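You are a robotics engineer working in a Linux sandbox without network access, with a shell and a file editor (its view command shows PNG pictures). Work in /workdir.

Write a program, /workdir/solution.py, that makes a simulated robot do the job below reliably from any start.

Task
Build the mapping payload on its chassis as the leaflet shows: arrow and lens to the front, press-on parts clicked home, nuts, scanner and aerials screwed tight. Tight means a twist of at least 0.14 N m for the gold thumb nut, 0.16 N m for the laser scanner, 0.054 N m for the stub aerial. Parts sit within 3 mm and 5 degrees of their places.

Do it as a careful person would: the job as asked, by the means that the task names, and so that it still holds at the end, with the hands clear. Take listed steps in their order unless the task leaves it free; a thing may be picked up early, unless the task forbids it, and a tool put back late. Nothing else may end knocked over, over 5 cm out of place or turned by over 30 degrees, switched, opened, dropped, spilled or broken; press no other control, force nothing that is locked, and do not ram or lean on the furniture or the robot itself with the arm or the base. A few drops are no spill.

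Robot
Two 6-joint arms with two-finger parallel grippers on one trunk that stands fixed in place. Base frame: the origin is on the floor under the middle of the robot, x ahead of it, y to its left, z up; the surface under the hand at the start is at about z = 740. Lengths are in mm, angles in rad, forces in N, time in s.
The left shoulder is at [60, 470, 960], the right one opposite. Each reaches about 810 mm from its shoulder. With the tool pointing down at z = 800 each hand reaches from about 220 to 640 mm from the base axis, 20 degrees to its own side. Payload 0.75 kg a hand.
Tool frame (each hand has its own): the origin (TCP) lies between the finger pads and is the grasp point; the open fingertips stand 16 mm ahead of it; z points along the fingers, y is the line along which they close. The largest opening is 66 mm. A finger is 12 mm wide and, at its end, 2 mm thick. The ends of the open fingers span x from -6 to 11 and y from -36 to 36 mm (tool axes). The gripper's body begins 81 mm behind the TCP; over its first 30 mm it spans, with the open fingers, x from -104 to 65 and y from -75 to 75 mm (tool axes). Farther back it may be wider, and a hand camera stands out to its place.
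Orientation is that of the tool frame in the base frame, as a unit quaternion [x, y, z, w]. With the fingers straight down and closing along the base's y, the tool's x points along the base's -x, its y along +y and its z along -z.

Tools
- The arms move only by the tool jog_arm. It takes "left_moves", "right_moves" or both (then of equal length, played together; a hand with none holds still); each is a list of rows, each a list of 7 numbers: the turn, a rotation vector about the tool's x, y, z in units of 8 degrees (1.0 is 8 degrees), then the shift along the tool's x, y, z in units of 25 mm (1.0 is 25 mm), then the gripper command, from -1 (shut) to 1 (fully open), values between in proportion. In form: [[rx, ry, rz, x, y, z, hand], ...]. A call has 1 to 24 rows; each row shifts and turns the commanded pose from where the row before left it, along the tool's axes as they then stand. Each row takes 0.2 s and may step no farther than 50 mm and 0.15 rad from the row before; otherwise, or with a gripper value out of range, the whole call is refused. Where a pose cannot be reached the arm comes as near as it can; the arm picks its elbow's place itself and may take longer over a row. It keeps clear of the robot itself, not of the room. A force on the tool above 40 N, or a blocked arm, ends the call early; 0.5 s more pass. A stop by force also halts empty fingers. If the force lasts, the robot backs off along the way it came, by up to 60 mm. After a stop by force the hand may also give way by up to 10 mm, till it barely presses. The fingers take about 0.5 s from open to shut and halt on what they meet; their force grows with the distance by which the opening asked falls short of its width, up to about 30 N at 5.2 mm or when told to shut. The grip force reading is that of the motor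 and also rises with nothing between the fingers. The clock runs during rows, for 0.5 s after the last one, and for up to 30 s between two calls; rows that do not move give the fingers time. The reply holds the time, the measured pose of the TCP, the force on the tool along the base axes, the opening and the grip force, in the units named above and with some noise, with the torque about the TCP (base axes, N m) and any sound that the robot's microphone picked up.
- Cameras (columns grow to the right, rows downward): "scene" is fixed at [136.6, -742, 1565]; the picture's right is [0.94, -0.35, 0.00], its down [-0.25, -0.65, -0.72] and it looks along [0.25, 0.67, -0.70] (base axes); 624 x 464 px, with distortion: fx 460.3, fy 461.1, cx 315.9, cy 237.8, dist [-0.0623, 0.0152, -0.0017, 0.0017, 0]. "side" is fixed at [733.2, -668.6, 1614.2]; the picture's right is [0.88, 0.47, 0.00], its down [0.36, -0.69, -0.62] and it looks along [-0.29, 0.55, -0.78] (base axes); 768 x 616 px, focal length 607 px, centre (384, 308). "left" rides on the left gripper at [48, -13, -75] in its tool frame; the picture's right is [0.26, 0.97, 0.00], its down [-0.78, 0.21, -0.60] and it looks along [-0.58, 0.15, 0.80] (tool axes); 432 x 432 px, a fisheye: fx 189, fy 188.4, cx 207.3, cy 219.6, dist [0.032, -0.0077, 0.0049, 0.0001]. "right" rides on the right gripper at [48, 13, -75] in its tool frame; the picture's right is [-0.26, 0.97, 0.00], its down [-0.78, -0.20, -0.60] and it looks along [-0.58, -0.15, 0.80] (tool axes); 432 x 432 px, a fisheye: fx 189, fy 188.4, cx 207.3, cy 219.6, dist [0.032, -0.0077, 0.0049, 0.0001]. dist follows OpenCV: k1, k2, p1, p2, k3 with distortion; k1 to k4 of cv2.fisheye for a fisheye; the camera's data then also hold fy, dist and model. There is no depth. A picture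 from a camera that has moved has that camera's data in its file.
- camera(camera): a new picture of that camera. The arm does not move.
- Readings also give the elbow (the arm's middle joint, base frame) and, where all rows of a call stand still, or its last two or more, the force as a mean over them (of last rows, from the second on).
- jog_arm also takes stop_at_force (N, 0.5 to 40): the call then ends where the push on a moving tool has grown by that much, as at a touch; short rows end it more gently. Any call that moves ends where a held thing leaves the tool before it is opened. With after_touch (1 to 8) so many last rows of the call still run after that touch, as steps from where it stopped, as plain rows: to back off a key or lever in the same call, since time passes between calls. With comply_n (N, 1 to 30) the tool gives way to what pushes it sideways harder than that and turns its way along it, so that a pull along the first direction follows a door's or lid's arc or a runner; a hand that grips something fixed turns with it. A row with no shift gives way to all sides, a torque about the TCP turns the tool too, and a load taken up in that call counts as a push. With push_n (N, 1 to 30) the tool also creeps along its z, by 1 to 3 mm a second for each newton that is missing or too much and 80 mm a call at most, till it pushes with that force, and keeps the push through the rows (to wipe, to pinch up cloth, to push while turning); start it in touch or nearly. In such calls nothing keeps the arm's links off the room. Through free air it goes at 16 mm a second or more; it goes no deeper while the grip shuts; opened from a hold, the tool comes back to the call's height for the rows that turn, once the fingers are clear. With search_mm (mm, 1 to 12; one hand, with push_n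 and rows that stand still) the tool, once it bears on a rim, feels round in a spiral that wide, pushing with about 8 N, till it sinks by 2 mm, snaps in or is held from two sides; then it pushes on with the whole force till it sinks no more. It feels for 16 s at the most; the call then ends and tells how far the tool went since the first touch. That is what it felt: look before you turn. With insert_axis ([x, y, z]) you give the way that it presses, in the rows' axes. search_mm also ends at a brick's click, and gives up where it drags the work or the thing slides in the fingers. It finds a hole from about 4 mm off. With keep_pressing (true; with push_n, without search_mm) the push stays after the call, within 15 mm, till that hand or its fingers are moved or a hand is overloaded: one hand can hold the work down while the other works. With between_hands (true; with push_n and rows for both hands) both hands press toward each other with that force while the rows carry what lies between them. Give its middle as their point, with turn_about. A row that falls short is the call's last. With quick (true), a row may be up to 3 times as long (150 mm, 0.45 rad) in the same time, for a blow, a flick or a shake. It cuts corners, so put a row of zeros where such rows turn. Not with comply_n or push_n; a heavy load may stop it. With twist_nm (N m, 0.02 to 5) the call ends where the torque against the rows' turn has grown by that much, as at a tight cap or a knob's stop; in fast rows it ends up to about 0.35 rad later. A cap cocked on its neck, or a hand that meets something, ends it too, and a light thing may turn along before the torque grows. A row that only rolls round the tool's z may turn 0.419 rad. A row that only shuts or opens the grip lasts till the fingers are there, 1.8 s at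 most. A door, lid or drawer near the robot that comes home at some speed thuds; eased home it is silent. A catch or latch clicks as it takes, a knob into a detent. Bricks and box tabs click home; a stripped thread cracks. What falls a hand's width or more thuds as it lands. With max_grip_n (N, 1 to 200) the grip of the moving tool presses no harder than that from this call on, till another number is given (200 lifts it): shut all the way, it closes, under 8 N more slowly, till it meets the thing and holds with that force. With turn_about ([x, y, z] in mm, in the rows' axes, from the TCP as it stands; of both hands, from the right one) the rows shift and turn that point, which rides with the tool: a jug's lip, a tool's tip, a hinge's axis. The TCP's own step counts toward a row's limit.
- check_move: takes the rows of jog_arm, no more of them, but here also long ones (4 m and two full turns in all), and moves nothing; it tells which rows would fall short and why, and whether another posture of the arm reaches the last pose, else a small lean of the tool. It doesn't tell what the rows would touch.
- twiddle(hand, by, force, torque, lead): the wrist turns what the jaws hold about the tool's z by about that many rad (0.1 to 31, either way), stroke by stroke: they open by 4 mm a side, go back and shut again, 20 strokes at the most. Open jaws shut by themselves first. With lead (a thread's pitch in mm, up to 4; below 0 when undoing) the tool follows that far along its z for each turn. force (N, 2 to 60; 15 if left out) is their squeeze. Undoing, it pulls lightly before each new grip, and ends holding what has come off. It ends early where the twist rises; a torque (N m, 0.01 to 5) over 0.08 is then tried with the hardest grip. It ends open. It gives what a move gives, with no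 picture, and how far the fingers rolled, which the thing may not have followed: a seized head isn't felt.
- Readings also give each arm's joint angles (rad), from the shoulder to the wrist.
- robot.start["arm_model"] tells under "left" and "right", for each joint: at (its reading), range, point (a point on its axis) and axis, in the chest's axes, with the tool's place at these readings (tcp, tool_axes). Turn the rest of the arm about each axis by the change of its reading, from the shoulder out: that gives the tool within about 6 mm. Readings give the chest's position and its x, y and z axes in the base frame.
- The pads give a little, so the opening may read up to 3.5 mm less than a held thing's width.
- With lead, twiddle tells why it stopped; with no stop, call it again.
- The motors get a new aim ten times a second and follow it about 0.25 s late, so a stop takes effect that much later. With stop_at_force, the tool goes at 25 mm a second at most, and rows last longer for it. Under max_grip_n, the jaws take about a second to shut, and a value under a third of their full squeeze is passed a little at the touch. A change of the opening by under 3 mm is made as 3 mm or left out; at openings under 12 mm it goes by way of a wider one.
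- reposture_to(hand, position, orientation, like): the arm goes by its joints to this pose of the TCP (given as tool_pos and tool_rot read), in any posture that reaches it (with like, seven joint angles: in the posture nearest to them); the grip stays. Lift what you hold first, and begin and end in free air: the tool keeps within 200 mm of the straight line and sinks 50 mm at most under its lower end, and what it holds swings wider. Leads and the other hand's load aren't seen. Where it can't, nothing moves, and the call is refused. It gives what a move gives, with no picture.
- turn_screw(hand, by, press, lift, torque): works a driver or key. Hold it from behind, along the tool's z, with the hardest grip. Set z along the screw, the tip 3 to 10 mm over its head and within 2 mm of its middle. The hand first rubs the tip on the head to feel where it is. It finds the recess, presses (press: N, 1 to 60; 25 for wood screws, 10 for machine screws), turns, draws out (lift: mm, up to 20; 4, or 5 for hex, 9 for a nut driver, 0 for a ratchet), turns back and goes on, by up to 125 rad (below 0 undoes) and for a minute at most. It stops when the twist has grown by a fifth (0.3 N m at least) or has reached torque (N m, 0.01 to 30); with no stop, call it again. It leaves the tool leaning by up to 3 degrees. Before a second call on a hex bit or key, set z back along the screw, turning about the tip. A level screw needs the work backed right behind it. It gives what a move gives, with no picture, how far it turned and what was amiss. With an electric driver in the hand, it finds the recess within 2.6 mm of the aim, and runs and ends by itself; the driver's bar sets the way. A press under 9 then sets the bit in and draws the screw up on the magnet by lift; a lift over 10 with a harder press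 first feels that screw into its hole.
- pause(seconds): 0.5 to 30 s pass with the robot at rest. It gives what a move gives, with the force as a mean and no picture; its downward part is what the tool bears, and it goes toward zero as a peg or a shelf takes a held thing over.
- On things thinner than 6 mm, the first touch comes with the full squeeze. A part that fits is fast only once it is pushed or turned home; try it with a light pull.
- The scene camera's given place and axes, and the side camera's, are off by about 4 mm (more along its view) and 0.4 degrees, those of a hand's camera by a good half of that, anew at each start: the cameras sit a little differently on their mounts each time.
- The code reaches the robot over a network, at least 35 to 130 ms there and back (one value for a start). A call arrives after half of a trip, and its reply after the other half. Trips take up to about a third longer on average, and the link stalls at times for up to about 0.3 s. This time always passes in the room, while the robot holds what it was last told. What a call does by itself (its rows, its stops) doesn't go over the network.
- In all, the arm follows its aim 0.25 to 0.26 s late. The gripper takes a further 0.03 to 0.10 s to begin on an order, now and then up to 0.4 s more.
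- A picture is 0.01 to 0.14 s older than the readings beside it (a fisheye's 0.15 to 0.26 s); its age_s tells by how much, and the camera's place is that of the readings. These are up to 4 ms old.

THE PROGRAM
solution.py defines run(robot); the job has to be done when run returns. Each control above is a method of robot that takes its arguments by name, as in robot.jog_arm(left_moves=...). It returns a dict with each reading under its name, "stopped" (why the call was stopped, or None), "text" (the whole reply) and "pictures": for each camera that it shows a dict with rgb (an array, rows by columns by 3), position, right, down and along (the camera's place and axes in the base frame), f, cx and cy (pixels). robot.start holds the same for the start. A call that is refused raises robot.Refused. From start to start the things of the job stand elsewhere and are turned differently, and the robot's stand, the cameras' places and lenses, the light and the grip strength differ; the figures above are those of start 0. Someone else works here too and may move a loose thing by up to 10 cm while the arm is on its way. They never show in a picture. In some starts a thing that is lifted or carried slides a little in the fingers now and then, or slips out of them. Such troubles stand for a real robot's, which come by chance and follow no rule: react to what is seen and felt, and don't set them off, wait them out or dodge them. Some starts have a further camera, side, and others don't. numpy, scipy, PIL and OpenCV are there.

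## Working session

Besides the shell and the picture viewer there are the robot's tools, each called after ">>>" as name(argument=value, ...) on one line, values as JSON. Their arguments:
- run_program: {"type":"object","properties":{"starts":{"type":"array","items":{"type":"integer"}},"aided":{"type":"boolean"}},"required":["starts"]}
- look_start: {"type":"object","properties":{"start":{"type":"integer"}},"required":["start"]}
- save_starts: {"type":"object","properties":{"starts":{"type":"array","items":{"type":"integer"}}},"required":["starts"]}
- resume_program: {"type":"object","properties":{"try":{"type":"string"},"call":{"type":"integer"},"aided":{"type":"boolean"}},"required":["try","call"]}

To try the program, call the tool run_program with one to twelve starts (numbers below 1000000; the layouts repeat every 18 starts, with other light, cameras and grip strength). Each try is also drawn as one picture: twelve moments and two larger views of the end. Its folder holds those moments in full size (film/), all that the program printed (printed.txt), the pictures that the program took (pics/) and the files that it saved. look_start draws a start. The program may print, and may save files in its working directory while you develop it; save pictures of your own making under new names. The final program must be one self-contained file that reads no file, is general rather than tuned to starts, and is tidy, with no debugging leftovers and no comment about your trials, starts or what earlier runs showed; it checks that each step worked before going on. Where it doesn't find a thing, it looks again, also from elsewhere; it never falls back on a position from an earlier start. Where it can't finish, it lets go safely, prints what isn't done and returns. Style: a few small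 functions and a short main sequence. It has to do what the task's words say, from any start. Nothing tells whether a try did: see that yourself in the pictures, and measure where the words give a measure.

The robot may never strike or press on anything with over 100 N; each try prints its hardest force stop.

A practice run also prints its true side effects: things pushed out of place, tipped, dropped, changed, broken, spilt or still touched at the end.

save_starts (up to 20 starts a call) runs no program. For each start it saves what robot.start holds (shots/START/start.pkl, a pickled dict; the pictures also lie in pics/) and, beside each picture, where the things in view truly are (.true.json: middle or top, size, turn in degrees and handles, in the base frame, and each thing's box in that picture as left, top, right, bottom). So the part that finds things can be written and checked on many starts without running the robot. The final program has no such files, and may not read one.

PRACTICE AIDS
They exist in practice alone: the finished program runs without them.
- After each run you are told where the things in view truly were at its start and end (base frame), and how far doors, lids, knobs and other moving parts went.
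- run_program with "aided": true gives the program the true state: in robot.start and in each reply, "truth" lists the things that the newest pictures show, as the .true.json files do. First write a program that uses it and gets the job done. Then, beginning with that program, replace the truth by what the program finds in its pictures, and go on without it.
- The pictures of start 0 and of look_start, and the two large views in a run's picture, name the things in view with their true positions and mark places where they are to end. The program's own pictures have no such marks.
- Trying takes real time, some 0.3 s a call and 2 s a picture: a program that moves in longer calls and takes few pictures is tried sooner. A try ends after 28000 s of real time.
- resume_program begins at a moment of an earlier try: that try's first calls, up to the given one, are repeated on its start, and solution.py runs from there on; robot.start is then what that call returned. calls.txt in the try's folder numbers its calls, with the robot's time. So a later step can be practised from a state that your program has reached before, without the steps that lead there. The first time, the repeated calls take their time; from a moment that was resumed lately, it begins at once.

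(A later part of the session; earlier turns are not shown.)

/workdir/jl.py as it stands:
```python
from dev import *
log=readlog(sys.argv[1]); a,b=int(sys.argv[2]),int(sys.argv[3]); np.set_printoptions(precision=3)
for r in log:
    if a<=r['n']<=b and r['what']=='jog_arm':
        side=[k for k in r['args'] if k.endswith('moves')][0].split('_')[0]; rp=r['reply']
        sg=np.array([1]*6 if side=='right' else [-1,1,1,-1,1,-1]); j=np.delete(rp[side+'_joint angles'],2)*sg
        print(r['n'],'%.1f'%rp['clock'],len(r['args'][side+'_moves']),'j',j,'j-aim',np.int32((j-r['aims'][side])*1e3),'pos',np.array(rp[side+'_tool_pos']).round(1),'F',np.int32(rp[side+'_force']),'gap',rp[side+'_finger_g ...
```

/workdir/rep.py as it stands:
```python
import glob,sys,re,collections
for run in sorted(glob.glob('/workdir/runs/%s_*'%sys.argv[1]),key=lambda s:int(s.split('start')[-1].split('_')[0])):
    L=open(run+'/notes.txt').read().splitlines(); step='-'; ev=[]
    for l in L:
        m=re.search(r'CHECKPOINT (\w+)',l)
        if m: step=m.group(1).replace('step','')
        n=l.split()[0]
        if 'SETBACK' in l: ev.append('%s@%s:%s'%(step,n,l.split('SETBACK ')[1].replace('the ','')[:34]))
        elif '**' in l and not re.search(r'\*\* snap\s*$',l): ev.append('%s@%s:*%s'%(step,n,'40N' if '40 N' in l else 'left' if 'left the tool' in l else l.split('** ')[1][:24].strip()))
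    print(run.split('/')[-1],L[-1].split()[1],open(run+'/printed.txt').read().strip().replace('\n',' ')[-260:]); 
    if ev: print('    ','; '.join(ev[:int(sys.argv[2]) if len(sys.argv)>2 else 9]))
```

>>> run_program(starts=[88,83,91,89,82,93,90,92,78,81,79,84], aided=true)

```text
start 88: the program ran to its end; ended at 3224 s after 2161 calls; force stops 0; side effects: none; picture: runs/040_start88/film.png
truly, at the start (base frame, mm): sensor deck middle [731.0, 248.0, 777.0], turned -10.0 degrees; red heat sink middle [412.0, 366.0, 749.0], turned 51.0 degrees; orange motion sensor middle [522.0, 331.0, 750.0], turned 124.0 degrees; blue bridge middle [683.0, -146.0, 767.0], turned -48.0 degrees; blue damper middle [438.0, 225.0, 748.0], turned 5.0 degrees; blue damper middle [463.0, 71.0, 748.0], turned -76.0 degrees; blue damper middle [588.0, 131.0, 748.0], turned -137.0 degrees; blue damper middle [615.0, 411.0, 748.0], turned 115.0 degrees; computer board middle [383.0, 80.0, 748.0], turned 167.0 degrees; small fan middle [522.0, 422.0, 746.0], turned -117.0 degrees; white camera middle [725.0, -329.0, 751.0], turned -89.0 degrees; gold thumb nut middle [533.0, -317.0, 746.0], turned -80.0 degrees; gold thumb nut middle [534.0, -395.0, 746.0], turned -112.0 degrees; laser scanner middle [402.0, -397.0, 766.0], turned 28.0 degrees; red data drive middle [642.0, -264.0, 746.0], turned -130.0 degrees; stub aerial middle [572.0, -351.0, 787.0], turned -90.0 degrees
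truly, at the end (base frame, mm): sensor deck middle [555.0, -50.0, 814.0], turned -90.0 degrees; red heat sink middle [555.0, -50.0, 805.0], turned 90.0 degrees; orange motion sensor middle [555.0, 29.0, 796.0], turned -90.0 degrees; blue bridge middle [555.0, -50.0, 813.0], turned -90.0 degrees; blue damper middle [574.0, -146.0, 777.0], turned -67.0 degrees; blue damper middle [536.0, 46.0, 777.0], turned -180.0 degrees; blue damper middle [574.0, 46.0, 777.0], turned 107.0 degrees; blue damper middle [536.0, -146.0, 777.0], turned -68.0 degrees; computer board middle [555.0, -50.0, 795.0], turned -91.0 degrees; small fan middle [555.0, -50.0, 816.0], turned -91.0 degrees; white camera middle [547.0, -128.0, 801.0], turned -89.0 degrees; gold thumb nut middle [555.0, -106.0, 839.0], turned -25.0 degrees; gold thumb nut middle [555.0, 6.0, 839.0], turned -40.0 degrees; laser scanner middle [555.0, -50.0, 858.0], turned 178.0 degrees; red data drive middle [501.0, -50.0, 788.0], turned 91.0 degrees; stub aerial middle [613.0, 12.0, 810.0], turned -177.0 degrees
setbacks [('damper', 1)] clicks 0 cpu 119

start 83: the program ran to its end; ended at 2120 s after 1389 calls; force stops 1, the hardest at 40 N; side effects: none; picture: runs/040_start83/film.png
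truly, at the start (base frame, mm): sensor deck middle [619.0, 170.0, 780.0], turned -42.0 degrees; red heat sink middle [431.0, 30.0, 749.0], turned 9.0 degrees; orange motion sensor middle [290.0, 63.0, 750.0], turned -26.0 degrees; blue bridge middle [604.0, -391.0, 767.0], turned -54.0 degrees; blue damper middle [293.0, 105.0, 748.0], turned 20.0 degrees; blue damper middle [523.0, -1.0, 748.0], turned -64.0 degrees; blue damper middle [410.0, 141.0, 748.0], turned 70.0 degrees; blue damper middle [288.0, -199.0, 748.0], turned 160.0 degrees; computer board middle [357.0, 254.0, 748.0], turned 120.0 degrees; small fan middle [580.0, -31.0, 746.0], turned -50.0 degrees; white camera middle [511.0, -598.0, 751.0], turned 90.0 degrees; gold thumb nut middle [302.0, -407.0, 746.0], turned -58.0 degrees; gold thumb nut middle [438.0, -389.0, 746.0], turned -84.0 degrees; laser scanner middle [333.0, -478.0, 766.0], turned -96.0 degrees; red data drive middle [389.0, -356.0, 746.0], turned 6.0 degrees; stub aerial middle [472.0, -451.0, 787.0], turned -90.0 degrees
truly, at the end (base frame, mm): sensor deck middle [455.0, -150.0, 814.0], turned -90.0 degrees; red heat sink middle [455.0, -150.0, 805.0], turned 90.0 degrees; orange motion sensor middle [455.0, -71.0, 796.0], turned -90.0 degrees; blue bridge middle [455.0, -150.0, 813.0], turned 90.0 degrees; blue damper middle [436.0, -246.0, 777.0], turned -58.0 degrees; blue damper middle [474.0, -54.0, 777.0], turned 121.0 degrees; blue damper middle [436.0, -54.0, 777.0], turned 155.0 degrees; blue damper middle [474.0, -246.0, 777.0], turned -76.0 degrees; computer board middle [455.0, -150.0, 795.0], turned 90.0 degrees; small fan middle [455.0, -150.0, 816.0], turned 0.0 degrees; white camera middle [447.0,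 -228.0, 801.0], turned -91.0 degrees; gold thumb nut middle [455.0, -94.0, 839.0], turned 53.0 degrees; gold thumb nut middle [455.0, -206.0, 839.0], turned 9.0 degrees; laser scanner middle [455.0, -150.0, 858.0], turned 82.0 degrees; red data drive middle [401.0, -150.0, 788.0], turned 90.0 degrees; stub aerial middle [513.0, -88.0, 810.0], turned 19.0 degrees
setbacks [] clicks 0 cpu 108

start 91: the program ran to its end; ended at 2790 s after 1811 calls; force stops 0; side effects: none; picture: runs/040_start91/film.png
truly, at the start (base frame, mm): sensor deck middle [564.0, 70.0, 779.0], turned -6.0 degrees; red heat sink middle [469.0, 446.0, 749.0], turned 113.0 degrees; orange motion sensor middle [430.0, 233.0, 750.0], turned 6.0 degrees; blue bridge middle [377.0, -148.0, 767.0], turned 67.0 degrees; blue damper middle [384.0, -50.0, 748.0], turned -142.0 degrees; blue damper middle [436.0, 357.0, 748.0], turned -174.0 degrees; blue damper middle [349.0, 279.0, 748.0], turned -82.0 degrees; blue damper middle [364.0, 103.0, 748.0], turned 94.0 degrees; computer board middle [685.0, 318.0, 748.0], turned 123.0 degrees; small fan middle [524.0, 155.0, 746.0], turned -169.0 degrees; white camera middle [673.0, -276.0, 751.0], turned 106.0 degrees; gold thumb nut middle [557.0, -257.0, 746.0], turned -92.0 degrees; gold thumb nut middle [338.0, -292.0, 746.0], turned -78.0 degrees; laser scanner middle [489.0, -527.0, 766.0], turned -106.0 degrees; red data drive middle [350.0, -382.0, 746.0], turned 132.0 degrees; stub aerial middle [522.0, -351.0, 787.0], turned -90.0 degrees
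truly, at the end (base frame, mm): sensor deck middle [505.0, -50.0, 814.0], turned -90.0 degrees; red heat sink middle [505.0, -50.0, 805.0], turned 90.0 degrees; orange motion sensor middle [506.0, 29.0, 796.0], turned -90.0 degrees; blue bridge middle [505.0, -50.0, 813.0], turned -90.0 degrees; blue damper middle [486.0, 46.0, 777.0], turned -178.0 degrees; blue damper middle [486.0, -146.0, 777.0], turned 3.0 degrees; blue damper middle [524.0, -146.0, 777.0], turned 38.0 degrees; blue damper middle [524.0, 46.0, 777.0], turned 87.0 degrees; computer board middle [505.0, -50.0, 795.0], turned 89.0 degrees; small fan middle [505.0, -50.0, 816.0], turned 179.0 degrees; white camera middle [497.0, -128.0, 801.0], turned -90.0 degrees; gold thumb nut middle [505.0, -106.0, 839.0], turned 44.0 degrees; gold thumb nut middle [505.0, 6.0, 839.0], turned -2.0 degrees; laser scanner middle [505.0, -50.0, 858.0], turned -91.0 degrees; red data drive middle [451.0, -50.0, 788.0], turned 91.0 degrees; stub aerial middle [563.0, 12.0, 810.0], turned 174.0 degrees
setbacks [] clicks 0 cpu 113

start 89: the program ran to its end; ended at 2937 s after 1861 calls; force stops 0; side effects: none; picture: runs/040_start89/film.png
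truly, at the start (base frame, mm): sensor deck middle [659.0, 197.0, 783.0], turned 93.0 degrees; red heat sink middle [455.0, 186.0, 749.0], turned 11.0 degrees; orange motion sensor middle [552.0, 118.0, 750.0], turned 12.0 degrees; blue bridge middle [632.0, -198.0, 767.0], turned -175.0 degrees; blue damper middle [550.0, 316.0, 748.0], turned -168.0 degrees; blue damper middle [349.0, 130.0, 748.0], turned -61.0 degrees; blue damper middle [387.0, 256.0, 748.0], turned 95.0 degrees; blue damper middle [424.0, 47.0, 748.0], turned 16.0 degrees; computer board middle [550.0, 189.0, 748.0], turned -61.0 degrees; small fan middle [519.0, 368.0, 746.0], turned 110.0 degrees; white camera middle [432.0, -508.0, 751.0], turned -140.0 degrees; gold thumb nut middle [395.0, -285.0, 746.0], turned -109.0 degrees; gold thumb nut middle [503.0, -292.0, 746.0], turned 99.0 degrees; laser scanner middle [413.0, -378.0, 766.0], turned -93.0 degrees; red data drive middle [669.0, -417.0, 746.0], turned -164.0 degrees; stub aerial middle [572.0, -351.0, 787.0], turned -90.0 degrees
truly, at the end (base frame, mm): sensor deck middle [555.0, -50.0, 814.0], turned -90.0 degrees; red heat sink middle [555.0, -50.0, 805.0], turned 90.0 degrees; orange motion sensor middle [555.0, 29.0, 796.0], turned -90.0 degrees; blue bridge middle [555.0, -50.0, 813.0], turned -90.0 degrees; blue damper middle [536.0, -146.0, 777.0], turned -124.0 degrees; blue damper middle [536.0, 46.0, 777.0], turned -164.0 degrees; blue damper middle [574.0, 46.0, 777.0], turned 136.0 degrees; computer board middle [555.0, -50.0, 795.0], turned -90.0 degrees; small fan middle [555.0, -50.0, 816.0], turned 90.0 degrees; white camera middle [547.0, -128.0, 801.0], turned -90.0 degrees; gold thumb nut middle [555.0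, 6.0, 839.0], turned -21.0 degrees; gold thumb nut middle [555.0, -106.0, 839.0], turned -168.0 degrees; laser scanner middle [555.0, -50.0, 858.0], turned -141.0 degrees; red data drive middle [501.0, -50.0, 788.0], turned 90.0 degrees; stub aerial middle [613.0, 12.0, 810.0], turned -163.0 degrees; marker ball middle [499.0, 62.0, 811.0], turned -2.0 degrees
setbacks [('deck', 1)] clicks 0 cpu 115

start 82: the program ran to its end; ended at 849 s after 594 calls; force stops 1, the hardest at 40 N; side effects: none; picture: runs/040_start82/film.png
truly, at the start (base frame, mm): sensor deck middle [645.0, 381.0, 782.0], turned 93.0 degrees; red heat sink middle [344.0, 228.0, 749.0], turned 108.0 degrees; orange motion sensor middle [491.0, 402.0, 750.0], turned -146.0 degrees; blue bridge middle [683.0, -156.0, 767.0], turned -59.0 degrees; blue damper middle [551.0, 333.0, 748.0], turned 153.0 degrees; blue damper middle [551.0, 471.0, 748.0], turned 80.0 degrees; blue damper middle [333.0, 453.0, 748.0], turned 86.0 degrees; blue damper middle [470.0, 172.0, 748.0], turned 168.0 degrees; computer board middle [407.0, -51.0, 748.0], turned 79.0 degrees; small fan middle [666.0, 98.0, 746.0], turned 88.0 degrees; white camera middle [431.0, -265.0, 751.0], turned -32.0 degrees; gold thumb nut middle [507.0, -311.0, 746.0], turned -62.0 degrees; gold thumb nut middle [399.0, -316.0, 746.0], turned -65.0 degrees; laser scanner middle [387.0, -442.0, 766.0], turned -121.0 degrees; red data drive middle [456.0, -197.0, 746.0], turned 62.0 degrees; stub aerial middle [572.0, -301.0, 787.0], turned -90.0 degrees
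truly, at the end (base frame, mm): sensor deck middle [646.0, 15.0, 794.0], turned -160.0 degrees; red heat sink middle [344.0, 228.0, 749.0], turned 108.0 degrees; orange motion sensor middle [491.0, 402.0, 750.0], turned -146.0 degrees; blue bridge middle [683.0, -156.0, 767.0], turned -59.0 degrees; blue damper middle [536.0, 96.0, 777.0], turned -179.0 degrees; blue damper middle [574.0, -96.0, 778.0], turned -104.0 degrees; blue damper middle [536.0, -96.0, 777.0], turned -44.0 degrees; blue damper middle [574.0, 96.0, 777.0], turned 102.0 degrees; computer board middle [642.0, 17.0, 779.0], turned 20.0 degrees; small fan middle [666.0, 98.0, 746.0], turned 88.0 degrees; white camera middle [431.0, -265.0, 751.0], turned -32.0 degrees; gold thumb nut middle [507.0, -311.0, 746.0], turned -62.0 degrees; gold thumb nut middle [399.0, -316.0, 746.0], turned -65.0 degrees; laser scanner middle [387.0, -442.0, 766.0], turned -121.0 degrees; red data drive middle [456.0, -197.0, 746.0], turned 62.0 degrees; stub aerial middle [572.0, -301.0, 787.0], turned -90.0 degrees
FAILED at 5 board
setbacks [('board', 12)] clicks -1 cpu 103

start 93: the program ran to its end; ended at 3235 s after 2253 calls; force stops 3, the hardest at 40 N; side effects: none; picture: runs/040_start93/film.png
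truly, at the start (base frame, mm): sensor deck middle [699.0, 217.0, 780.0], turned -103.0 degrees; red heat sink middle [425.0, 143.0, 749.0], turned 92.0 degrees; orange motion sensor middle [593.0, 242.0, 750.0], turned -127.0 degrees; blue bridge middle [638.0, -205.0, 767.0], turned 111.0 degrees; blue damper middle [388.0, 247.0, 748.0], turned 62.0 degrees; blue damper middle [373.0, 75.0, 748.0], turned -79.0 degrees; blue damper middle [349.0, 8.0, 748.0], turned 141.0 degrees; blue damper middle [449.0, -40.0, 748.0], turned 56.0 degrees; computer board middle [494.0, 253.0, 748.0], turned -99.0 degrees; small fan middle [440.0, 472.0, 746.0], turned 31.0 degrees; white camera middle [411.0, -291.0, 751.0], turned 78.0 degrees; gold thumb nut middle [483.0, -237.0, 746.0], turned -118.0 degrees; gold thumb nut middle [461.0, -389.0, 746.0], turned -91.0 degrees; laser scanner middle [558.0, -437.0, 766.0], turned -92.0 degrees; red data drive middle [394.0, -182.0, 746.0], turned 173.0 degrees; stub aerial middle [572.0, -301.0, 787.0], turned -90.0 degrees
truly, at the end (base frame, mm): sensor deck middle [555.0, 0.0, 814.0], turned -90.0 degrees; red heat sink middle [555.0, -1.0, 805.0], turned 90.0 degrees; orange motion sensor middle [555.0, 78.0, 796.0], turned -90.0 degrees; blue bridge middle [555.0, 0.0, 813.0], turned -90.0 degrees; blue damper middle [536.0, -96.0, 777.0], turned -175.0 degrees; blue damper middle [536.0, 96.0, 777.0], turned 161.0 degrees; blue damper middle [574.0, -96.0, 777.0], turned -126.0 degrees; blue damper middle [574.0, 96.0, 777.0], turned 101.0 degrees; computer board middle [555.0, 0.0, 795.0], turned -90.0 degrees; small fan middle [555.0, -1.0, 816.0], turned 90.0 degrees; white camera middle [547.0, -79.0, 801.0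], turned -89.0 degrees; gold thumb nut middle [555.0, 56.0, 839.0], turned 169.0 degrees; gold thumb nut middle [555.0, -56.0, 839.0], turned -172.0 degrees; laser scanner middle [555.0, 0.0, 858.0], turned -78.0 degrees; red data drive middle [501.0, 0.0, 788.0], turned 90.0 degrees; stub aerial middle [613.0, 62.0, 810.0], turned -165.0 degrees
setbacks [('deck', 1), ('aerial', 1), ('marker', 3)] clicks 0 cpu 139

start 90: the program ran to its end; ended at 2650 s after 1732 calls; force stops 0; side effects: none; picture: runs/040_start90/film.png
truly, at the start (base frame, mm): sensor deck middle [596.0, 382.0, 779.0], turned 176.0 degrees; red heat sink middle [701.0, 282.0, 749.0], turned 84.0 degrees; orange motion sensor middle [409.0, 74.0, 750.0], turned 35.0 degrees; blue bridge middle [611.0, -342.0, 767.0], turned 112.0 degrees; blue damper middle [461.0, 256.0, 748.0], turned 61.0 degrees; blue damper middle [345.0, 76.0, 748.0], turned -128.0 degrees; blue damper middle [366.0, -8.0, 748.0], turned 154.0 degrees; blue damper middle [425.0, -153.0, 748.0], turned 68.0 degrees; computer board middle [295.0, 274.0, 748.0], turned -167.0 degrees; small fan middle [565.0, 511.0, 746.0], turned 76.0 degrees; white camera middle [646.0, -216.0, 751.0], turned -41.0 degrees; gold thumb nut middle [474.0, -240.0, 746.0], turned -82.0 degrees; gold thumb nut middle [393.0, -316.0, 746.0], turned -82.0 degrees; laser scanner middle [492.0, -461.0, 766.0], turned -62.0 degrees; red data drive middle [265.0, -179.0, 746.0], turned 53.0 degrees; stub aerial middle [522.0, -301.0, 787.0], turned -90.0 degrees
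truly, at the end (base frame, mm): sensor deck middle [505.0, 0.0, 814.0], turned -90.0 degrees; red heat sink middle [505.0, 0.0, 805.0], turned 90.0 degrees; orange motion sensor middle [505.0, 78.0, 796.0], turned -90.0 degrees; blue bridge middle [505.0, 0.0, 813.0], turned -90.0 degrees; blue damper middle [524.0, 96.0, 777.0], turned 67.0 degrees; blue damper middle [486.0, 96.0, 777.0], turned 107.0 degrees; blue damper middle [486.0, -96.0, 777.0], turned -123.0 degrees; blue damper middle [524.0, -96.0, 777.0], turned -88.0 degrees; computer board middle [505.0, 0.0, 795.0], turned -90.0 degrees; small fan middle [505.0, 0.0, 816.0], turned -91.0 degrees; white camera middle [497.0, -78.0, 801.0], turned -90.0 degrees; gold thumb nut middle [505.0, -56.0, 839.0], turned 24.0 degrees; gold thumb nut middle [505.0, 56.0, 839.0], turned 114.0 degrees; laser scanner middle [505.0, 0.0, 858.0], turned -48.0 degrees; red data drive middle [451.0, 0.0, 788.0], turned 90.0 degrees; stub aerial middle [563.0, 62.0, 810.0], turned -33.0 degrees
setbacks [('damper', 1), ('marker', 1)] clicks 0 cpu 113

start 92: the program ran to its end; ended at 794 s after 529 calls; force stops 0; side effects: none; picture: runs/040_start92/film.png
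truly, at the start (base frame, mm): sensor deck middle [559.0, 369.0, 779.0], turned 92.0 degrees; red heat sink middle [270.0, 201.0, 749.0], turned -88.0 degrees; orange motion sensor middle [477.0, 432.0, 750.0], turned 46.0 degrees; blue bridge middle [515.0, -225.0, 767.0], turned -17.0 degrees; blue damper middle [604.0, 188.0, 748.0], turned -56.0 degrees; blue damper middle [316.0, 40.0, 748.0], turned -49.0 degrees; blue damper middle [226.0, 288.0, 748.0], turned -71.0 degrees; blue damper middle [575.0, -96.0, 748.0], turned 69.0 degrees; computer board middle [448.0, 141.0, 748.0], turned -138.0 degrees; small fan middle [473.0, 236.0, 746.0], turned -163.0 degrees; white camera middle [384.0, -285.0, 751.0], turned -112.0 degrees; gold thumb nut middle [317.0, -286.0, 746.0], turned -103.0 degrees; gold thumb nut middle [331.0, -359.0, 746.0], turned 157.0 degrees; laser scanner middle [529.0, -458.0, 766.0], turned -96.0 degrees; red data drive middle [240.0, -28.0, 746.0], turned 117.0 degrees; stub aerial middle [472.0, -351.0, 787.0], turned -90.0 degrees
truly, at the end (base frame, mm): sensor deck middle [455.0, -50.0, 814.0], turned -90.0 degrees; red heat sink middle [270.0, 201.0, 749.0], turned -88.0 degrees; orange motion sensor middle [477.0, 432.0, 750.0], turned 46.0 degrees; blue bridge middle [515.0, -225.0, 767.0], turned -17.0 degrees; blue damper middle [474.0, -146.0, 777.0], turned 49.0 degrees; blue damper middle [474.0, 46.0, 777.0], turned 109.0 degrees; blue damper middle [436.0, -146.0, 777.0], turned 150.0 degrees; blue damper middle [436.0, 46.0, 777.0], turned 147.0 degrees; computer board middle [490.0, 119.0, 748.0], turned 119.0 degrees; small fan middle [473.0, 236.0, 746.0], turned -163.0 degrees; white camera middle [384.0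, -285.0, 751.0], turned -112.0 degrees; gold thumb nut middle [317.0, -286.0, 746.0], turned -103.0 degrees; gold thumb nut middle [331.0, -359.0, 746.0], turned 157.0 degrees; laser scanner middle [529.0, -458.0, 766.0], turned -96.0 degrees; red data drive middle [240.0, -28.0, 746.0], turned 117.0 degrees; stub aerial middle [472.0, -351.0, 787.0], turned -90.0 degrees
FAILED at 5 board
setbacks [('board', 12)] clicks 0 cpu 98

start 78: the program ran to its end; ended at 2838 s after 1894 calls; force stops 0; side effects: none; picture: runs/040_start78/film.png
truly, at the start (base frame, mm): sensor deck middle [616.0, 322.0, 771.0], turned 89.0 degrees; red heat sink middle [342.0, 262.0, 749.0], turned 42.0 degrees; orange motion sensor middle [434.0, 271.0, 750.0], turned 25.0 degrees; blue bridge middle [615.0, -339.0, 767.0], turned 81.0 degrees; blue damper middle [307.0, 113.0, 748.0], turned 92.0 degrees; blue damper middle [428.0, 405.0, 748.0], turned 98.0 degrees; blue damper middle [565.0, 83.0, 748.0], turned 10.0 degrees; blue damper middle [609.0, 41.0, 748.0], turned -172.0 degrees; computer board middle [308.0, -38.0, 748.0], turned 18.0 degrees; small fan middle [228.0, 120.0, 746.0], turned -96.0 degrees; white camera middle [513.0, -322.0, 751.0], turned -97.0 degrees; gold thumb nut middle [421.0, -224.0, 746.0], turned 168.0 degrees; gold thumb nut middle [324.0, -261.0, 746.0], turned -121.0 degrees; laser scanner middle [317.0, -329.0, 766.0], turned -58.0 degrees; red data drive middle [238.0, -431.0, 746.0], turned -52.0 degrees; stub aerial middle [472.0, -301.0, 787.0], turned -90.0 degrees
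truly, at the end (base frame, mm): sensor deck middle [455.0, 0.0, 814.0], turned -90.0 degrees; red heat sink middle [455.0, 0.0, 805.0], turned 90.0 degrees; orange motion sensor middle [455.0, 79.0, 796.0], turned -90.0 degrees; blue bridge middle [455.0, -1.0, 813.0], turned 90.0 degrees; blue damper middle [436.0, -96.0, 777.0], turned 147.0 degrees; blue damper middle [474.0, -96.0, 777.0], turned -144.0 degrees; blue damper middle [474.0, 96.0, 777.0], turned 95.0 degrees; blue damper middle [436.0, 96.0, 777.0], turned 127.0 degrees; computer board middle [455.0, 0.0, 795.0], turned -90.0 degrees; small fan middle [455.0, 0.0, 816.0], turned 0.0 degrees; white camera middle [447.0, -78.0, 801.0], turned -90.0 degrees; gold thumb nut middle [455.0, 56.0, 839.0], turned 164.0 degrees; gold thumb nut middle [455.0, -56.0, 839.0], turned 51.0 degrees; laser scanner middle [455.0, -1.0, 858.0], turned -103.0 degrees; red data drive middle [401.0, 0.0, 788.0], turned 91.0 degrees; stub aerial middle [513.0, 62.0, 810.0], turned 102.0 degrees
setbacks [('aerial', 1), ('damper', 1), ('nut', 1), ('marker', 2)] clicks 0 cpu 124

start 81: the program ran to its end; ended at 2782 s after 1793 calls; force stops 0; side effects: none; picture: runs/040_start81/film.png
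truly, at the start (base frame, mm): sensor deck middle [600.0, 335.0, 783.0], turned -90.0 degrees; red heat sink middle [429.0, 576.0, 749.0], turned -131.0 degrees; orange motion sensor middle [301.0, 84.0, 750.0], turned -80.0 degrees; blue bridge middle [319.0, -365.0, 767.0], turned 96.0 degrees; blue damper middle [720.0, 309.0, 748.0], turned 157.0 degrees; blue damper middle [688.0, 249.0, 748.0], turned -25.0 degrees; blue damper middle [364.0, 393.0, 748.0], turned 20.0 degrees; blue damper middle [646.0, 136.0, 748.0], turned -92.0 degrees; computer board middle [497.0, 260.0, 748.0], turned 143.0 degrees; small fan middle [450.0, 341.0, 746.0], turned -70.0 degrees; white camera middle [386.0, -58.0, 751.0], turned 80.0 degrees; gold thumb nut middle [496.0, -176.0, 746.0], turned -72.0 degrees; gold thumb nut middle [358.0, -157.0, 746.0], turned 63.0 degrees; laser scanner middle [456.0, -357.0, 766.0], turned -62.0 degrees; red data drive middle [687.0, -179.0, 746.0], turned -94.0 degrees; stub aerial middle [522.0, -251.0, 787.0], turned -90.0 degrees
truly, at the end (base frame, mm): sensor deck middle [505.0, 50.0, 814.0], turned -90.0 degrees; red heat sink middle [505.0, 50.0, 805.0], turned -90.0 degrees; orange motion sensor middle [505.0, 129.0, 796.0], turned -90.0 degrees; blue bridge middle [505.0, 50.0, 813.0], turned 90.0 degrees; blue damper middle [524.0, -46.0, 777.0], turned -45.0 degrees; blue damper middle [486.0, 146.0, 777.0], turned 72.0 degrees; blue damper middle [486.0, -46.0, 777.0], turned -74.0 degrees; blue damper middle [524.0, 146.0, 777.0], turned 121.0 degrees; computer board middle [505.0, 50.0, 795.0], turned 90.0 degrees; small fan middle [505.0, 50.0, 816.0], turned 89.0 degrees; white camera middle [497.0, -28.0,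 801.0], turned -90.0 degrees; gold thumb nut middle [505.0, -6.0, 839.0], turned -22.0 degrees; gold thumb nut middle [505.0, 106.0, 839.0], turned 142.0 degrees; laser scanner middle [505.0, 50.0, 858.0], turned -108.0 degrees; red data drive middle [451.0, 50.0, 788.0], turned 91.0 degrees; stub aerial middle [563.0, 112.0, 810.0], turned -33.0 degrees
setbacks [('damper', 1)] clicks 0 cpu 107

start 79: the program ran to its end; ended at 2657 s after 1721 calls; force stops 0; side effects: none; picture: runs/040_start79/film.png
truly, at the start (base frame, mm): sensor deck middle [599.0, 397.0, 779.0], turned 92.0 degrees; red heat sink middle [595.0, 152.0, 749.0], turned 77.0 degrees; orange motion sensor middle [415.0, 222.0, 750.0], turned -8.0 degrees; blue bridge middle [583.0, -105.0, 767.0], turned -150.0 degrees; blue damper middle [305.0, 509.0, 748.0], turned -104.0 degrees; blue damper middle [397.0, 507.0, 748.0], turned -32.0 degrees; blue damper middle [511.0, 536.0, 748.0], turned -68.0 degrees; blue damper middle [574.0, 222.0, 748.0], turned -179.0 degrees; computer board middle [334.0, 294.0, 748.0], turned -140.0 degrees; small fan middle [472.0, 262.0, 746.0], turned -124.0 degrees; white camera middle [685.0, -231.0, 751.0], turned -100.0 degrees; gold thumb nut middle [443.0, -147.0, 746.0], turned -96.0 degrees; gold thumb nut middle [353.0, -289.0, 746.0], turned -122.0 degrees; laser scanner middle [445.0, -405.0, 766.0], turned -61.0 degrees; red data drive middle [315.0, -18.0, 746.0], turned 169.0 degrees; stub aerial middle [472.0, -251.0, 787.0], turned -90.0 degrees
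truly, at the end (base frame, mm): sensor deck middle [455.0, 50.0, 814.0], turned -90.0 degrees; red heat sink middle [455.0, 50.0, 805.0], turned 89.0 degrees; orange motion sensor middle [455.0, 129.0, 796.0], turned -90.0 degrees; blue bridge middle [455.0, 51.0, 813.0], turned -90.0 degrees; blue damper middle [474.0, -46.0, 777.0], turned -37.0 degrees; blue damper middle [436.0, 146.0, 777.0], turned 61.0 degrees; blue damper middle [436.0, -46.0, 777.0], turned 102.0 degrees; blue damper middle [474.0, 146.0, 777.0], turned 121.0 degrees; computer board middle [455.0, 50.0, 795.0], turned -91.0 degrees; small fan middle [455.0, 50.0, 816.0], turned 89.0 degrees; white camera middle [447.0, -28.0, 801.0], turned -90.0 degrees; gold thumb nut middle [455.0, 106.0, 839.0], turned -178.0 degrees; gold thumb nut middle [455.0, -6.0, 839.0], turned 162.0 degrees; laser scanner middle [455.0, 51.0, 858.0], turned 41.0 degrees; red data drive middle [401.0, 50.0, 788.0], turned 89.0 degrees; stub aerial middle [513.0, 112.0, 810.0], turned 91.0 degrees
setbacks [] clicks 0 cpu 113

start 84: the program ran to its end; ended at 2736 s after 1776 calls; force stops 0; side effects: none; picture: runs/040_start84/film.png
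truly, at the start (base frame, mm): sensor deck middle [626.0, 202.0, 783.0], turned 64.0 degrees; red heat sink middle [279.0, 225.0, 749.0], turned 36.0 degrees; orange motion sensor middle [485.0, 280.0, 750.0], turned 94.0 degrees; blue bridge middle [624.0, -293.0, 767.0], turned 17.0 degrees; blue damper middle [377.0, 120.0, 748.0], turned 7.0 degrees; blue damper middle [396.0, 29.0, 748.0], turned 29.0 degrees; blue damper middle [445.0, 424.0, 748.0], turned -117.0 degrees; blue damper middle [422.0, 207.0, 748.0], turned -93.0 degrees; computer board middle [385.0, -100.0, 748.0], turned 3.0 degrees; small fan middle [318.0, 452.0, 746.0], turned -38.0 degrees; white camera middle [620.0, -20.0, 751.0], turned -116.0 degrees; gold thumb nut middle [429.0, -223.0, 746.0], turned -94.0 degrees; gold thumb nut middle [398.0, -362.0, 746.0], turned -122.0 degrees; laser scanner middle [502.0, -434.0, 766.0], turned -72.0 degrees; red data drive middle [293.0, -157.0, 746.0], turned -11.0 degrees; stub aerial middle [522.0, -301.0, 787.0], turned -90.0 degrees
truly, at the end (base frame, mm): sensor deck middle [505.0, 0.0, 814.0], turned -90.0 degrees; red heat sink middle [505.0, 0.0, 805.0], turned 90.0 degrees; orange motion sensor middle [505.0, 78.0, 796.0], turned -90.0 degrees; blue bridge middle [505.0, 0.0, 813.0], turned 90.0 degrees; blue damper middle [486.0, 96.0, 777.0], turned 107.0 degrees; blue damper middle [524.0, 96.0, 777.0], turned 115.0 degrees; blue damper middle [486.0, -96.0, 777.0], turned 19.0 degrees; blue damper middle [524.0, -96.0, 777.0], turned 46.0 degrees; computer board middle [505.0, 0.0, 795.0], turned 90.0 degrees; small fan middle [505.0, 0.0, 816.0], turned 0.0 degrees; white camera middle [497.0, -78.0, 801.0], turned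 -89.0 degrees; gold thumb nut middle [505.0, -56.0, 839.0], turned 14.0 degrees; gold thumb nut middle [505.0, 56.0, 839.0], turned 122.0 degrees; laser scanner middle [505.0, 0.0, 858.0], turned -56.0 degrees; red data drive middle [451.0, 0.0, 788.0], turned 90.0 degrees; stub aerial middle [563.0, 62.0, 810.0], turned -164.0 degrees
setbacks [('bridge', 1)] clicks 0 cpu 117
```

```bash
cd /workdir; python3 rep.py 040 | cut -c1-420
```

```text
040_start78 2827s setbacks [('aerial', 1), ('damper', 1), ('nut', 1), ('marker', 2)] clicks 0 cpu 124
     1@166:damper lies askew in fingers; 11@780:*left; 11@780:nut slipped out of fingers; 16@1357:marker does not click; 16@1405:marker does not click; 18@1778:aerial does not get tight
040_start79 2646s setbacks [] clicks 0 cpu 113
040_start81 2769s setbacks [('damper', 1)] clicks 0 cpu 107
     1@180:damper lies askew in fingers
040_start82 840s FAILED at 5 board setbacks [('board', 12)] clicks -1 cpu 103
     5@494:*40N; 5@494:left arm was held up; 5@519:there is no way to grip board; 5@526:there is no way to grip board; 5@533:there is no way to grip board; 5@540:there is no way to grip board; 5@547:there is no way to grip board; 5@554:there is no way to grip board; 5@561:there is no way to grip board
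040_start83 2112s setbacks [] clicks 0 cpu 108
     0@171:*40N
040_start84 2725s setbacks [('bridge', 1)] clicks 0 cpu 117
     10@697:fingers do not get round bridge
040_start88 3213s setbacks [('damper', 1)] clicks 0 cpu 119
     2@271:damper is not where it was
040_start89 2927s setbacks [('deck', 1)] clicks 0 cpu 115
     4@375:deck did not stay as it was put
040_start90 2637s setbacks [('damper', 1), ('marker', 1)] clicks 0 cpu 113
     3@240:damper lies askew in fingers; 16@1358:marker does not click
040_start91 2776s setbacks [] clicks 0 cpu 113
040_start92 786s FAILED at 5 board setbacks [('board', 12)] clicks 0 cpu 98
     5@437:*left; 5@437:board slipped out of fingers; 5@455:there is no way to grip board; 5@462:there is no way to grip board; 5@469:there is no way to grip board; 5@476:there is no way to grip board; 5@483:there is no way to grip board; 5@490:there is no way to grip board; 5@497:there is no way to grip board
040_start93 3225s setbacks [('deck', 1), ('aerial', 1), ('marker', 3)] clicks 0 cpu 139
     4@358:left arm was held up; 4@362:*left; 15@1540:marker does not click; 15@1595:marker does not click; 15@1704:marker does not click; 15@1705:*40N; 15@1708:*40N; 17@1875:*40N; 17@1875:left arm was held up
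```

```bash
cd /workdir && grep -n CHECKPOINT runs/040_start92/notes.txt | tail -3; awk '/CHECKPOINT step5/{f=1} f' runs/040_start92/notes.txt | cut -c1-200 | head -40
```

```text
170:375 559s CHECKPOINT step4 call 375
190:418 618s CHECKPOINT step5 call 418
233:526 786s CHECKPOINT end call 526
418 618s CHECKPOINT step5 call 418
425 631s inspect board 1.10 TRUE [448 141 748] d[3 0 0] yaw -138(0) tilt 0(0) foot 740
425 631s PLAN board 3.39 left True [-0.26 -0.22 -0.94] [ 0.   -0.34 -0.94] [458.01 -49.81 786.56]
431 639s settle [-0.65 -0.08  0.74]
432 639s at board left miss [-1.18  0.08  0.43]
435 642s load 0.67 0.67
435 642s held 0.67 [-0.68 -0.13 -0.22  0.49 -0.77 -0.24] gap 44.30 of 45
437 646s ** None stopped in row 7 (left hand): the held thing left the tool; the commanded pose is now the measured one
437 646s SETBACK the board slipped out of the fingers
449 664s search board 160 0.61 [489.81 125.31 755.24]
455 675s inspect board 0.89 TRUE [490 119 748] d[4 0 0] yaw 119(-38) tilt 155(156) foot 731
455 675s PLAN board inf left True [-0.19  0.83  0.52] [ 0.   -0.82 -0.58] [458.06 -49.79 786.53]
455 675s SETBACK there is no way to grip the board
462 686s inspect board 0.90 TRUE [490 119 748] d[3 0 0] yaw 119(-38) tilt 155(156) foot 731
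462 686s PLAN board inf left True [-0.19  0.83  0.52] [ 0.   -0.82 -0.58] [458.06 -49.77 786.53]
462 686s SETBACK there is no way to grip the board
469 696s inspect board 0.90 TRUE [490 119 748] d[3 0 0] yaw 119(-38) tilt 155(156) foot 731
469 696s PLAN board inf left True [-0.19  0.83  0.52] [ 0.   -0.82 -0.58] [458.07 -49.76 786.53]
469 696s SETBACK there is no way to grip the board
476 707s inspect board 0.89 TRUE [490 119 748] d[3 0 0] yaw 119(-38) tilt 155(155) foot 731
476 707s PLAN board inf left True [-0.19  0.83  0.52] [ 0.   -0.82 -0.58] [458.07 -49.74 786.53]
476 707s SETBACK there is no way to grip the board
483 718s inspect board 0.90 TRUE [490 119 748] d[4 0 0] yaw 119(-38) tilt 155(156) foot 731
483 718s PLAN board inf left True [-0.19  0.83  0.52] [ 0.   -0.82 -0.58] [458.07 -49.73 786.52]
483 718s SETBACK there is no way to grip the board
490 728s inspect board 0.69 TRUE [490 119 748] d[4 2 0] yaw 119(-0) tilt 155(156) foot 731
490 728s PLAN board inf left True [ 0.19 -0.83  0.53] [ 0.   -0.82 -0.58] [458.08 -49.73 786.51]
490 728s SETBACK there is no way to grip the board
497 739s inspect board 0.89 TRUE [490 119 748] d[3 0 0] yaw 119(-38) tilt 155(155) foot 731
497 739s PLAN board inf left True [-0.19  0.83  0.52] [ 0.   -0.82 -0.58] [458.08 -49.71 786.51]
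497 739s SETBACK there is no way to grip the board
504 749s inspect board 0.70 TRUE [490 119 748] d[3 1 0] yaw 119(0) tilt 155(156) foot 731
504 749s PLAN board inf left True [ 0.19 -0.83  0.52] [ 0.   -0.82 -0.58] [458.09 -49.69 786.52]
504 749s SETBACK there is no way to grip the board
511 760s inspect board 0.89 TRUE [490 119 748] d[3 0 0] yaw 119(-38) tilt 155(155) foot 731
511 760s PLAN board inf left True [-0.19  0.83  0.52] [ 0.   -0.82 -0.58] [458.09 -49.68 786.52]
511 760s SETBACK there is no way to grip the board
518 770s inspect board 0.69 TRUE [490 119 748] d[3 3 0] yaw 119(-0) tilt 155(156) foot 731
518 770s PLAN board inf left True [ 0.19 -0.83  0.53] [ 0.   -0.82 -0.58] [458.1  -49.68 786.5 ]
518 770s SETBACK there is no way to grip the board
```

```bash
cd /workdir && awk '/CHECKPOINT step4/{f=1} f' runs/040_start82/notes.txt | cut -c1-220 | grep -v " load " | head -70
```

```text
387 538s CHECKPOINT step4 call 387
397 556s inspect deck 0.79 TRUE [645 381 782] d[ 4  6 -1] yaw 93(0) tilt 6(6) foot 740
397 556s PLAN deck 6.54 left False [ 0.01 -0.27 -0.96] [ 0.09  0.15 -0.98] [460. 220. 740.]
403 566s settle [-0.76  2.45 -0.54]
405 568s settle [ 0.68 -0.14  0.59]
406 568s at deck left miss [ 0.95 -0.65 -0.3 ]
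409 570s held 0.59 [-0.21  0.1  -1.73  0.02  0.05  0.19] gap 57.30 of 58
416 583s set down [ 1.74 -1.43  3.08 -0.01 -0.44  0.11]
420 587s lies 0.60 TRUE [456 214 771] d[5 4 0] yaw -120(0) tilt 0(0) foot 740
420 587s PLAN deck 2.38 left True [-0.32 -0.56 -0.77] [ 0.01 -0.64 -0.77] [561.03   5.   783.21]
426 595s settle [-1.41 -0.33  1.24]
428 597s settle [-0.27 -0.81  0.88]
429 597s at deck left miss [-0.41 -1.21  1.7 ]
432 600s held 0.61 [-1.1   0.16 -0.03 -0.08 -0.15  0.06] gap 57.30 of 58
435 605s look 0.58 0.63 [-7.24 -2.87 28.49] TRUE [549   2 842] d[5 6 0] yaw -90(-0) tilt 0(0) foot 809
437 606s look 0.53 0.65 [-6.61 -0.94 11.64] TRUE [550   4 825] d[6 5 1] yaw -90(1) tilt 0(0) foot 793
440 610s land [ 0.34 -0.08] 0.25
444 613s sweep -0.24 (-3.2 -0.1 6.0) (-3.1 -0.0 6.1) (-3.1 -0.0 6.1) (-2.4 0.4 5.4) (-1.6 0.3 3.0) False False
446 615s sink [-0.93  0.47 -0.16] [-5.84  3.92  5.24]
447 615s look 0.56 0.65 [-0.71  0.08  0.06] TRUE [555   0 814] d[5 6 0] yaw -90(0) tilt 0(0) foot 782
448 617s jiggle [-0.69  0.64  0.04] [ 3.  -0.9 12.3]
452 620s look 0.59 0.63 [-0.49  0.21  0.3 ] TRUE [555   0 814] d[6 6 0] yaw -90(0) tilt 0(0) foot 782
452 620s misfit 0.69 0.69 TRUE [555   0 814] d[6 6 0] yaw -90(0) tilt 0(0) foot 782
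453 620s look 0.61 0.63 [-0.43  0.16  0.14] TRUE [555   0 814] d[6 6 0] yaw -90(0) tilt 0(0) foot 782
453 620s CHECKPOINT step5 call 453
460 634s inspect board 1.08 TRUE [407 -51 748] d[7 5 0] yaw 79(-0) tilt 0(0) foot 740
460 634s PLAN board 4.42 left True [-0.1  -0.56 -0.82] [ 0.   -0.58 -0.82] [560.74   5.54 786.58]
466 644s settle [-0.36  1.02  0.24]
467 644s at board left miss [-0.51  0.65  0.02]
470 647s held 0.60 [ 0.41  0.37  0.46 -0.09 -0.24  0.75] gap 44.50 of 45
473 651s look 0.58 0.64 0.59 [-6.39 -0.86 30.9 ] TRUE [550   4 825] d[5 5 0] yaw 90(0) tilt 1(0) foot 816
475 653s look 0.57 0.61 0.57 [-7.79 -0.24 10.68] TRUE [550   5 805] d[5 6 0] yaw 90(0) tilt 1(1) foot 796
478 656s land [ 1.09 -0.6 ] 0.76
483 660s sweep 0.42 (-2.4 -0.6 5.4) (-2.4 -0.6 5.2) (-2.6 -0.5 5.2) (-2.5 -0.6 5.2) (-1.0 0.2 4.2) (0.0 0.4 1.9) False False
484 660s look 0.56 0.66 0.61 [ 0.41 -0.06  1.63] TRUE [555   0 796] d[6 5 0] yaw 90(0) tilt 1(1) foot 787
485 662s push 6 [ 0.45  0.55 -0.52] [-6.61  5.1  11.49] 0 
486 663s push 9 [ 0.51  0.65 -1.07] [-10.02   6.95  16.04] 0 
487 665s push 12 [ 0.47  0.69 -1.33] [-3.    2.59 18.66] 0 
488 666s push 15 [ 0.55  0.69 -1.43] [ 2.1   0.22 24.05] 0 
492 670s look 0.59 0.65 0.59 [0.34 0.07 1.77] TRUE [555   0 796] d[6 5 0] yaw 89(1) tilt 0(0) foot 787
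492 670s misfit 0.74 2.04 TRUE [555   0 796] d[6 5 0] yaw 89(1) tilt 0(0) foot 787
494 674s ** pop stopped in row 12 (left hand): the force on the tool passed its limit at 40 N (the readings are from after the stop); the commanded pose is now the me
494 674s SETBACK the left arm was held up
504 695s inspect board 0.32 TRUE [637  17 779] d[-54  11  15] yaw 16(38) tilt 14(156) foot 761
513 707s search board 160 0.57 [660.47  22.39 755.24]
519 723s inspect board 0.56 TRUE [642  17 779] d[ 25   8 -31] yaw 20(8) tilt 14(155) foot 760
519 723s PLAN board inf left True [-0.73 -0.45  0.52] [ 0.   -0.82 -0.57] [560.68   5.63 786.46]
519 723s SETBACK there is no way to grip the board
526 734s inspect board 0.57 TRUE [642  17 779] d[ 34  18 -31] yaw 20(14) tilt 14(156) foot 760
526 734s PLAN board inf left True [-0.52 -0.67  0.52] [ 0.   -0.82 -0.57] [560.69   5.63 786.45]
526 734s SETBACK there is no way to grip the board
533 746s inspect board 0.60 TRUE [642  17 779] d[ 32  12 -31] yaw 20(15) tilt 14(156) foot 760
533 746s PLAN board inf left True [-0.45 -0.72  0.52] [ 0.   -0.82 -0.57] [560.67   5.58 786.46]
533 746s SETBACK there is no way to grip the board
540 757s inspect board 0.58 TRUE [642  17 779] d[ 35  13 -31] yaw 20(15) tilt 14(156) foot 760
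540 757s PLAN board inf left True [-0.45 -0.72  0.52] [ 0.   -0.82 -0.57] [560.67   5.57 786.47]
540 757s SETBACK there is no way to grip the board
547 768s inspect board 0.57 TRUE [642  17 779] d[ 26   7 -31] yaw 20(6) tilt 14(156) foot 760
547 768s PLAN board inf left True [-0.77 -0.37  0.52] [ 0.   -0.82 -0.57] [560.69   5.57 786.49]
547 768s SETBACK there is no way to grip the board
554 779s inspect board 0.58 TRUE [642  17 779] d[ 32  16 -31] yaw 20(25) tilt 14(156) foot 760
554 779s PLAN board inf left True [ 0.06 -0.85  0.52] [ 0.   -0.82 -0.57] [560.72   5.59 786.49]
554 779s SETBACK there is no way to grip the board
561 790s inspect board 0.60 TRUE [642  17 779] d[ 34  12 -31] yaw 20(15) tilt 14(156) foot 760
561 790s PLAN board inf left True [-0.45 -0.72  0.53] [ 0.   -0.82 -0.57] [560.7    5.55 786.5 ]
561 790s SETBACK there is no way to grip the board
568 802s inspect board 0.62 TRUE [642  17 779] d[ 26   9 -31] yaw 20(23) tilt 14(156) foot 760
568 802s PLAN board inf left True [-0.03 -0.85  0.52] [ 0.   -0.82 -0.57] [560.74   5.61 786.5 ]
568 802s SETBACK there is no way to grip the board
575 814s inspect board 0.57 TRUE [642  17 779] d[ 35  16 -31] yaw 20(15) tilt 14(156) foot 760
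```

```bash
cd /workdir && python3 jl.py 040_start82 488 497 | cut -c1-200; python3 fv.py 040_start82:484:board 040_start82:492:board bare=1 half=90 n=400 c=2; for s in 78 90 93; do echo == $s; grep -n "marker" runs/040_start$s/notes.txt | grep -v "found\|stock" | cut -c1-150 | head -30; done
```

```text
488 665.9 4 j [-0.539  1.136  0.661 -0.663  1.079 -1.888] j-aim [  2 -50  -7 -34  -9  15] pos [562.6  43.2 808.7] F [ 2  0 24] gap 44.5 
489 666.9 2 j [-0.539  1.134  0.66  -0.663  1.08  -1.89 ] j-aim [ 0 29  9  1  1  1] pos [562.6  42.8 809.8] F [2 0 0] gap 44.5 
490 668.0 2 j [-0.539  1.134  0.665 -0.667  1.073 -1.883] j-aim [ 0 29 14 -2 -5  8] pos [563.1  42.9 809. ] F [-3  3 -1] gap 54.2 
491 669.6 5 j [-0.539  1.101  0.634 -0.644  1.129 -1.932] j-aim [ 0 65  0  5  3 -5] pos [563.2  42.5 837.1] F [ 2  0 -4] gap 54.2 
494 673.6 24 j [-0.581  1.077  0.572 -0.478  1.206 -1.388] j-aim [  208   186  -503  -776   696 -4022] pos [555.3  41.8 855. ] F [ 9 -6  0] gap 0.0 pop
495 678.0 19 j [-0.583  1.073  0.314 -0.45   1.429 -1.485] j-aim [  0 -66 127   2 -61  20] pos [553.1  42.  935.7] F [-6  4 -3] gap 0.0 
497 684.2 24 j [-0.618  0.977  0.637 -0.387  1.096  0.436] j-aim [   8   -9  -45    0   69 -242] pos [563.9  29.8 897.3] F [ 16 -10   0] gap 0.0 
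== 78
44:101 184s inspect marker 0.93 
45:101 184s PLAN room marker 4.49 right [ 0.48  0.13 -0.87] [240.  20. 740.]
46:107 191s inspect marker 0.97 
47:107 191s PLAN room marker 4.36 right [ 0.33  0.37 -0.87] [240.  20. 740.]
580:1284 1955s inspect marker 0.92 
581:1284 1955s PLAN marker 1.43 right True [ 0.3   0.49 -0.82] [ 0.41  0.41 -0.82] [395.12 108.4  802.17]
585:1296 1973s at marker right miss [ 0.3  -0.36  0.06]
604:1331 2028s inspect marker 0.89 
605:1331 2028s PLAN marker 0.19 right True [-0.    0.17 -0.98] [ 0.12  0.12 -0.98] [ 395.57 -115.58  829.89]
607:1338 2036s at marker right miss [-0.01  1.03  0.49]
625:1357 2059s SETBACK the marker does not click
630:1376 2083s inspect marker 0.89 
631:1376 2083s PLAN marker 0.25 right True [-0.04  0.08 -1.  ] [ 0.08  0.04 -1.  ] [ 395.58 -115.56  829.86]
633:1384 2094s at marker right miss [-0.5   0.78  0.55]
652:1405 2120s SETBACK the marker does not click
657:1424 2144s inspect marker 0.80 
658:1424 2144s PLAN marker 1.17 right True [ 0.37 -0.07 -0.92] [ 0.71  0.   -0.71] [ 395.59 -115.59  829.85]
660:1431 2152s at marker right miss [0.61 0.15 0.5 ]
== 90
615:1279 1972s inspect marker 0.91 
616:1279 1972s PLAN marker 1.22 right True [-0.16  0.55 -0.82] [ 0.41  0.4  -0.82] [447.71 110.01 801.81]
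618:1286 1982s at marker right miss [-0.3  0.1 -0.2]
637:1320 2031s inspect marker 0.80 
638:1320 2031s PLAN marker 0.26 right True [-0.15 -0.09 -0.98] [ 0.15 -0.09 -0.98] [ 445.43 -113.83  829.66]
640:1327 2038s at marker right miss [ 0.34  0.09 -0.15]
660:1358 2076s SETBACK the marker does not click
665:1378 2107s inspect marker 0.92 
666:1378 2107s PLAN marker 0.27 right True [-0.08  0.02 -1.  ] [ 0.    0.09 -1.  ] [ 445.43 -113.82  829.66]
668:1386 2120s at marker right miss [-0.88 -0.91 -0.79]
== 93
690:1464 2163s inspect marker 0.27 
691:1473 2173s search marker 160 0.90 [384.29  19.54 740.  ]
692:1479 2184s inspect marker 0.85 
693:1479 2184s PLAN marker 0.40 left True [ 0.18 -0.18 -0.97] [ 0.23 -0.13 -0.97] [497.79 111.32 801.88]
696:1492 2204s at marker left miss [-0.23  0.58  0.52]
729:1540 2252s SETBACK the marker does not click
734:1559 2276s inspect marker 0.95 
735:1559 2276s PLAN marker 1.24 left True [-0.44 -0.01 -0.9 ] [ 0.64  0.   -0.76] [497.78 111.34 801.89]
738:1568 2286s at marker left miss [0.14 0.5  0.54]
757:1595 2317s SETBACK the marker does not click
762:1614 2341s inspect marker 1.02 
763:1614 2341s PLAN marker 1.22 left True [-0.21  0.2  -0.96] [ 0.74  0.2  -0.64] [497.82 111.34 801.86]
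766:1623 2350s at marker left miss [-0.63  0.9  -0.07]
807:1704 2431s SETBACK the marker does not click
815:1728 2467s inspect marker 0.90 
816:1728 2467s PLAN marker 1.76 right True [-0.    0.71 -0.71] [ 0.5   0.5  -0.71] [497.89 111.32 801.83]
820:1739 2478s at marker right miss [-0.8  -0.24  1.01]
838:1773 2525s inspect marker 1.03 
839:1773 2525s PLAN marker 2.12 left True [-0.29  0.22 -0.93] [ 0.5  -0.5  -0.71] [ 498.25 -112.48  829.92]
841:1780 2532s at marker left miss [ 0.18 -0.06 -0.87]
```

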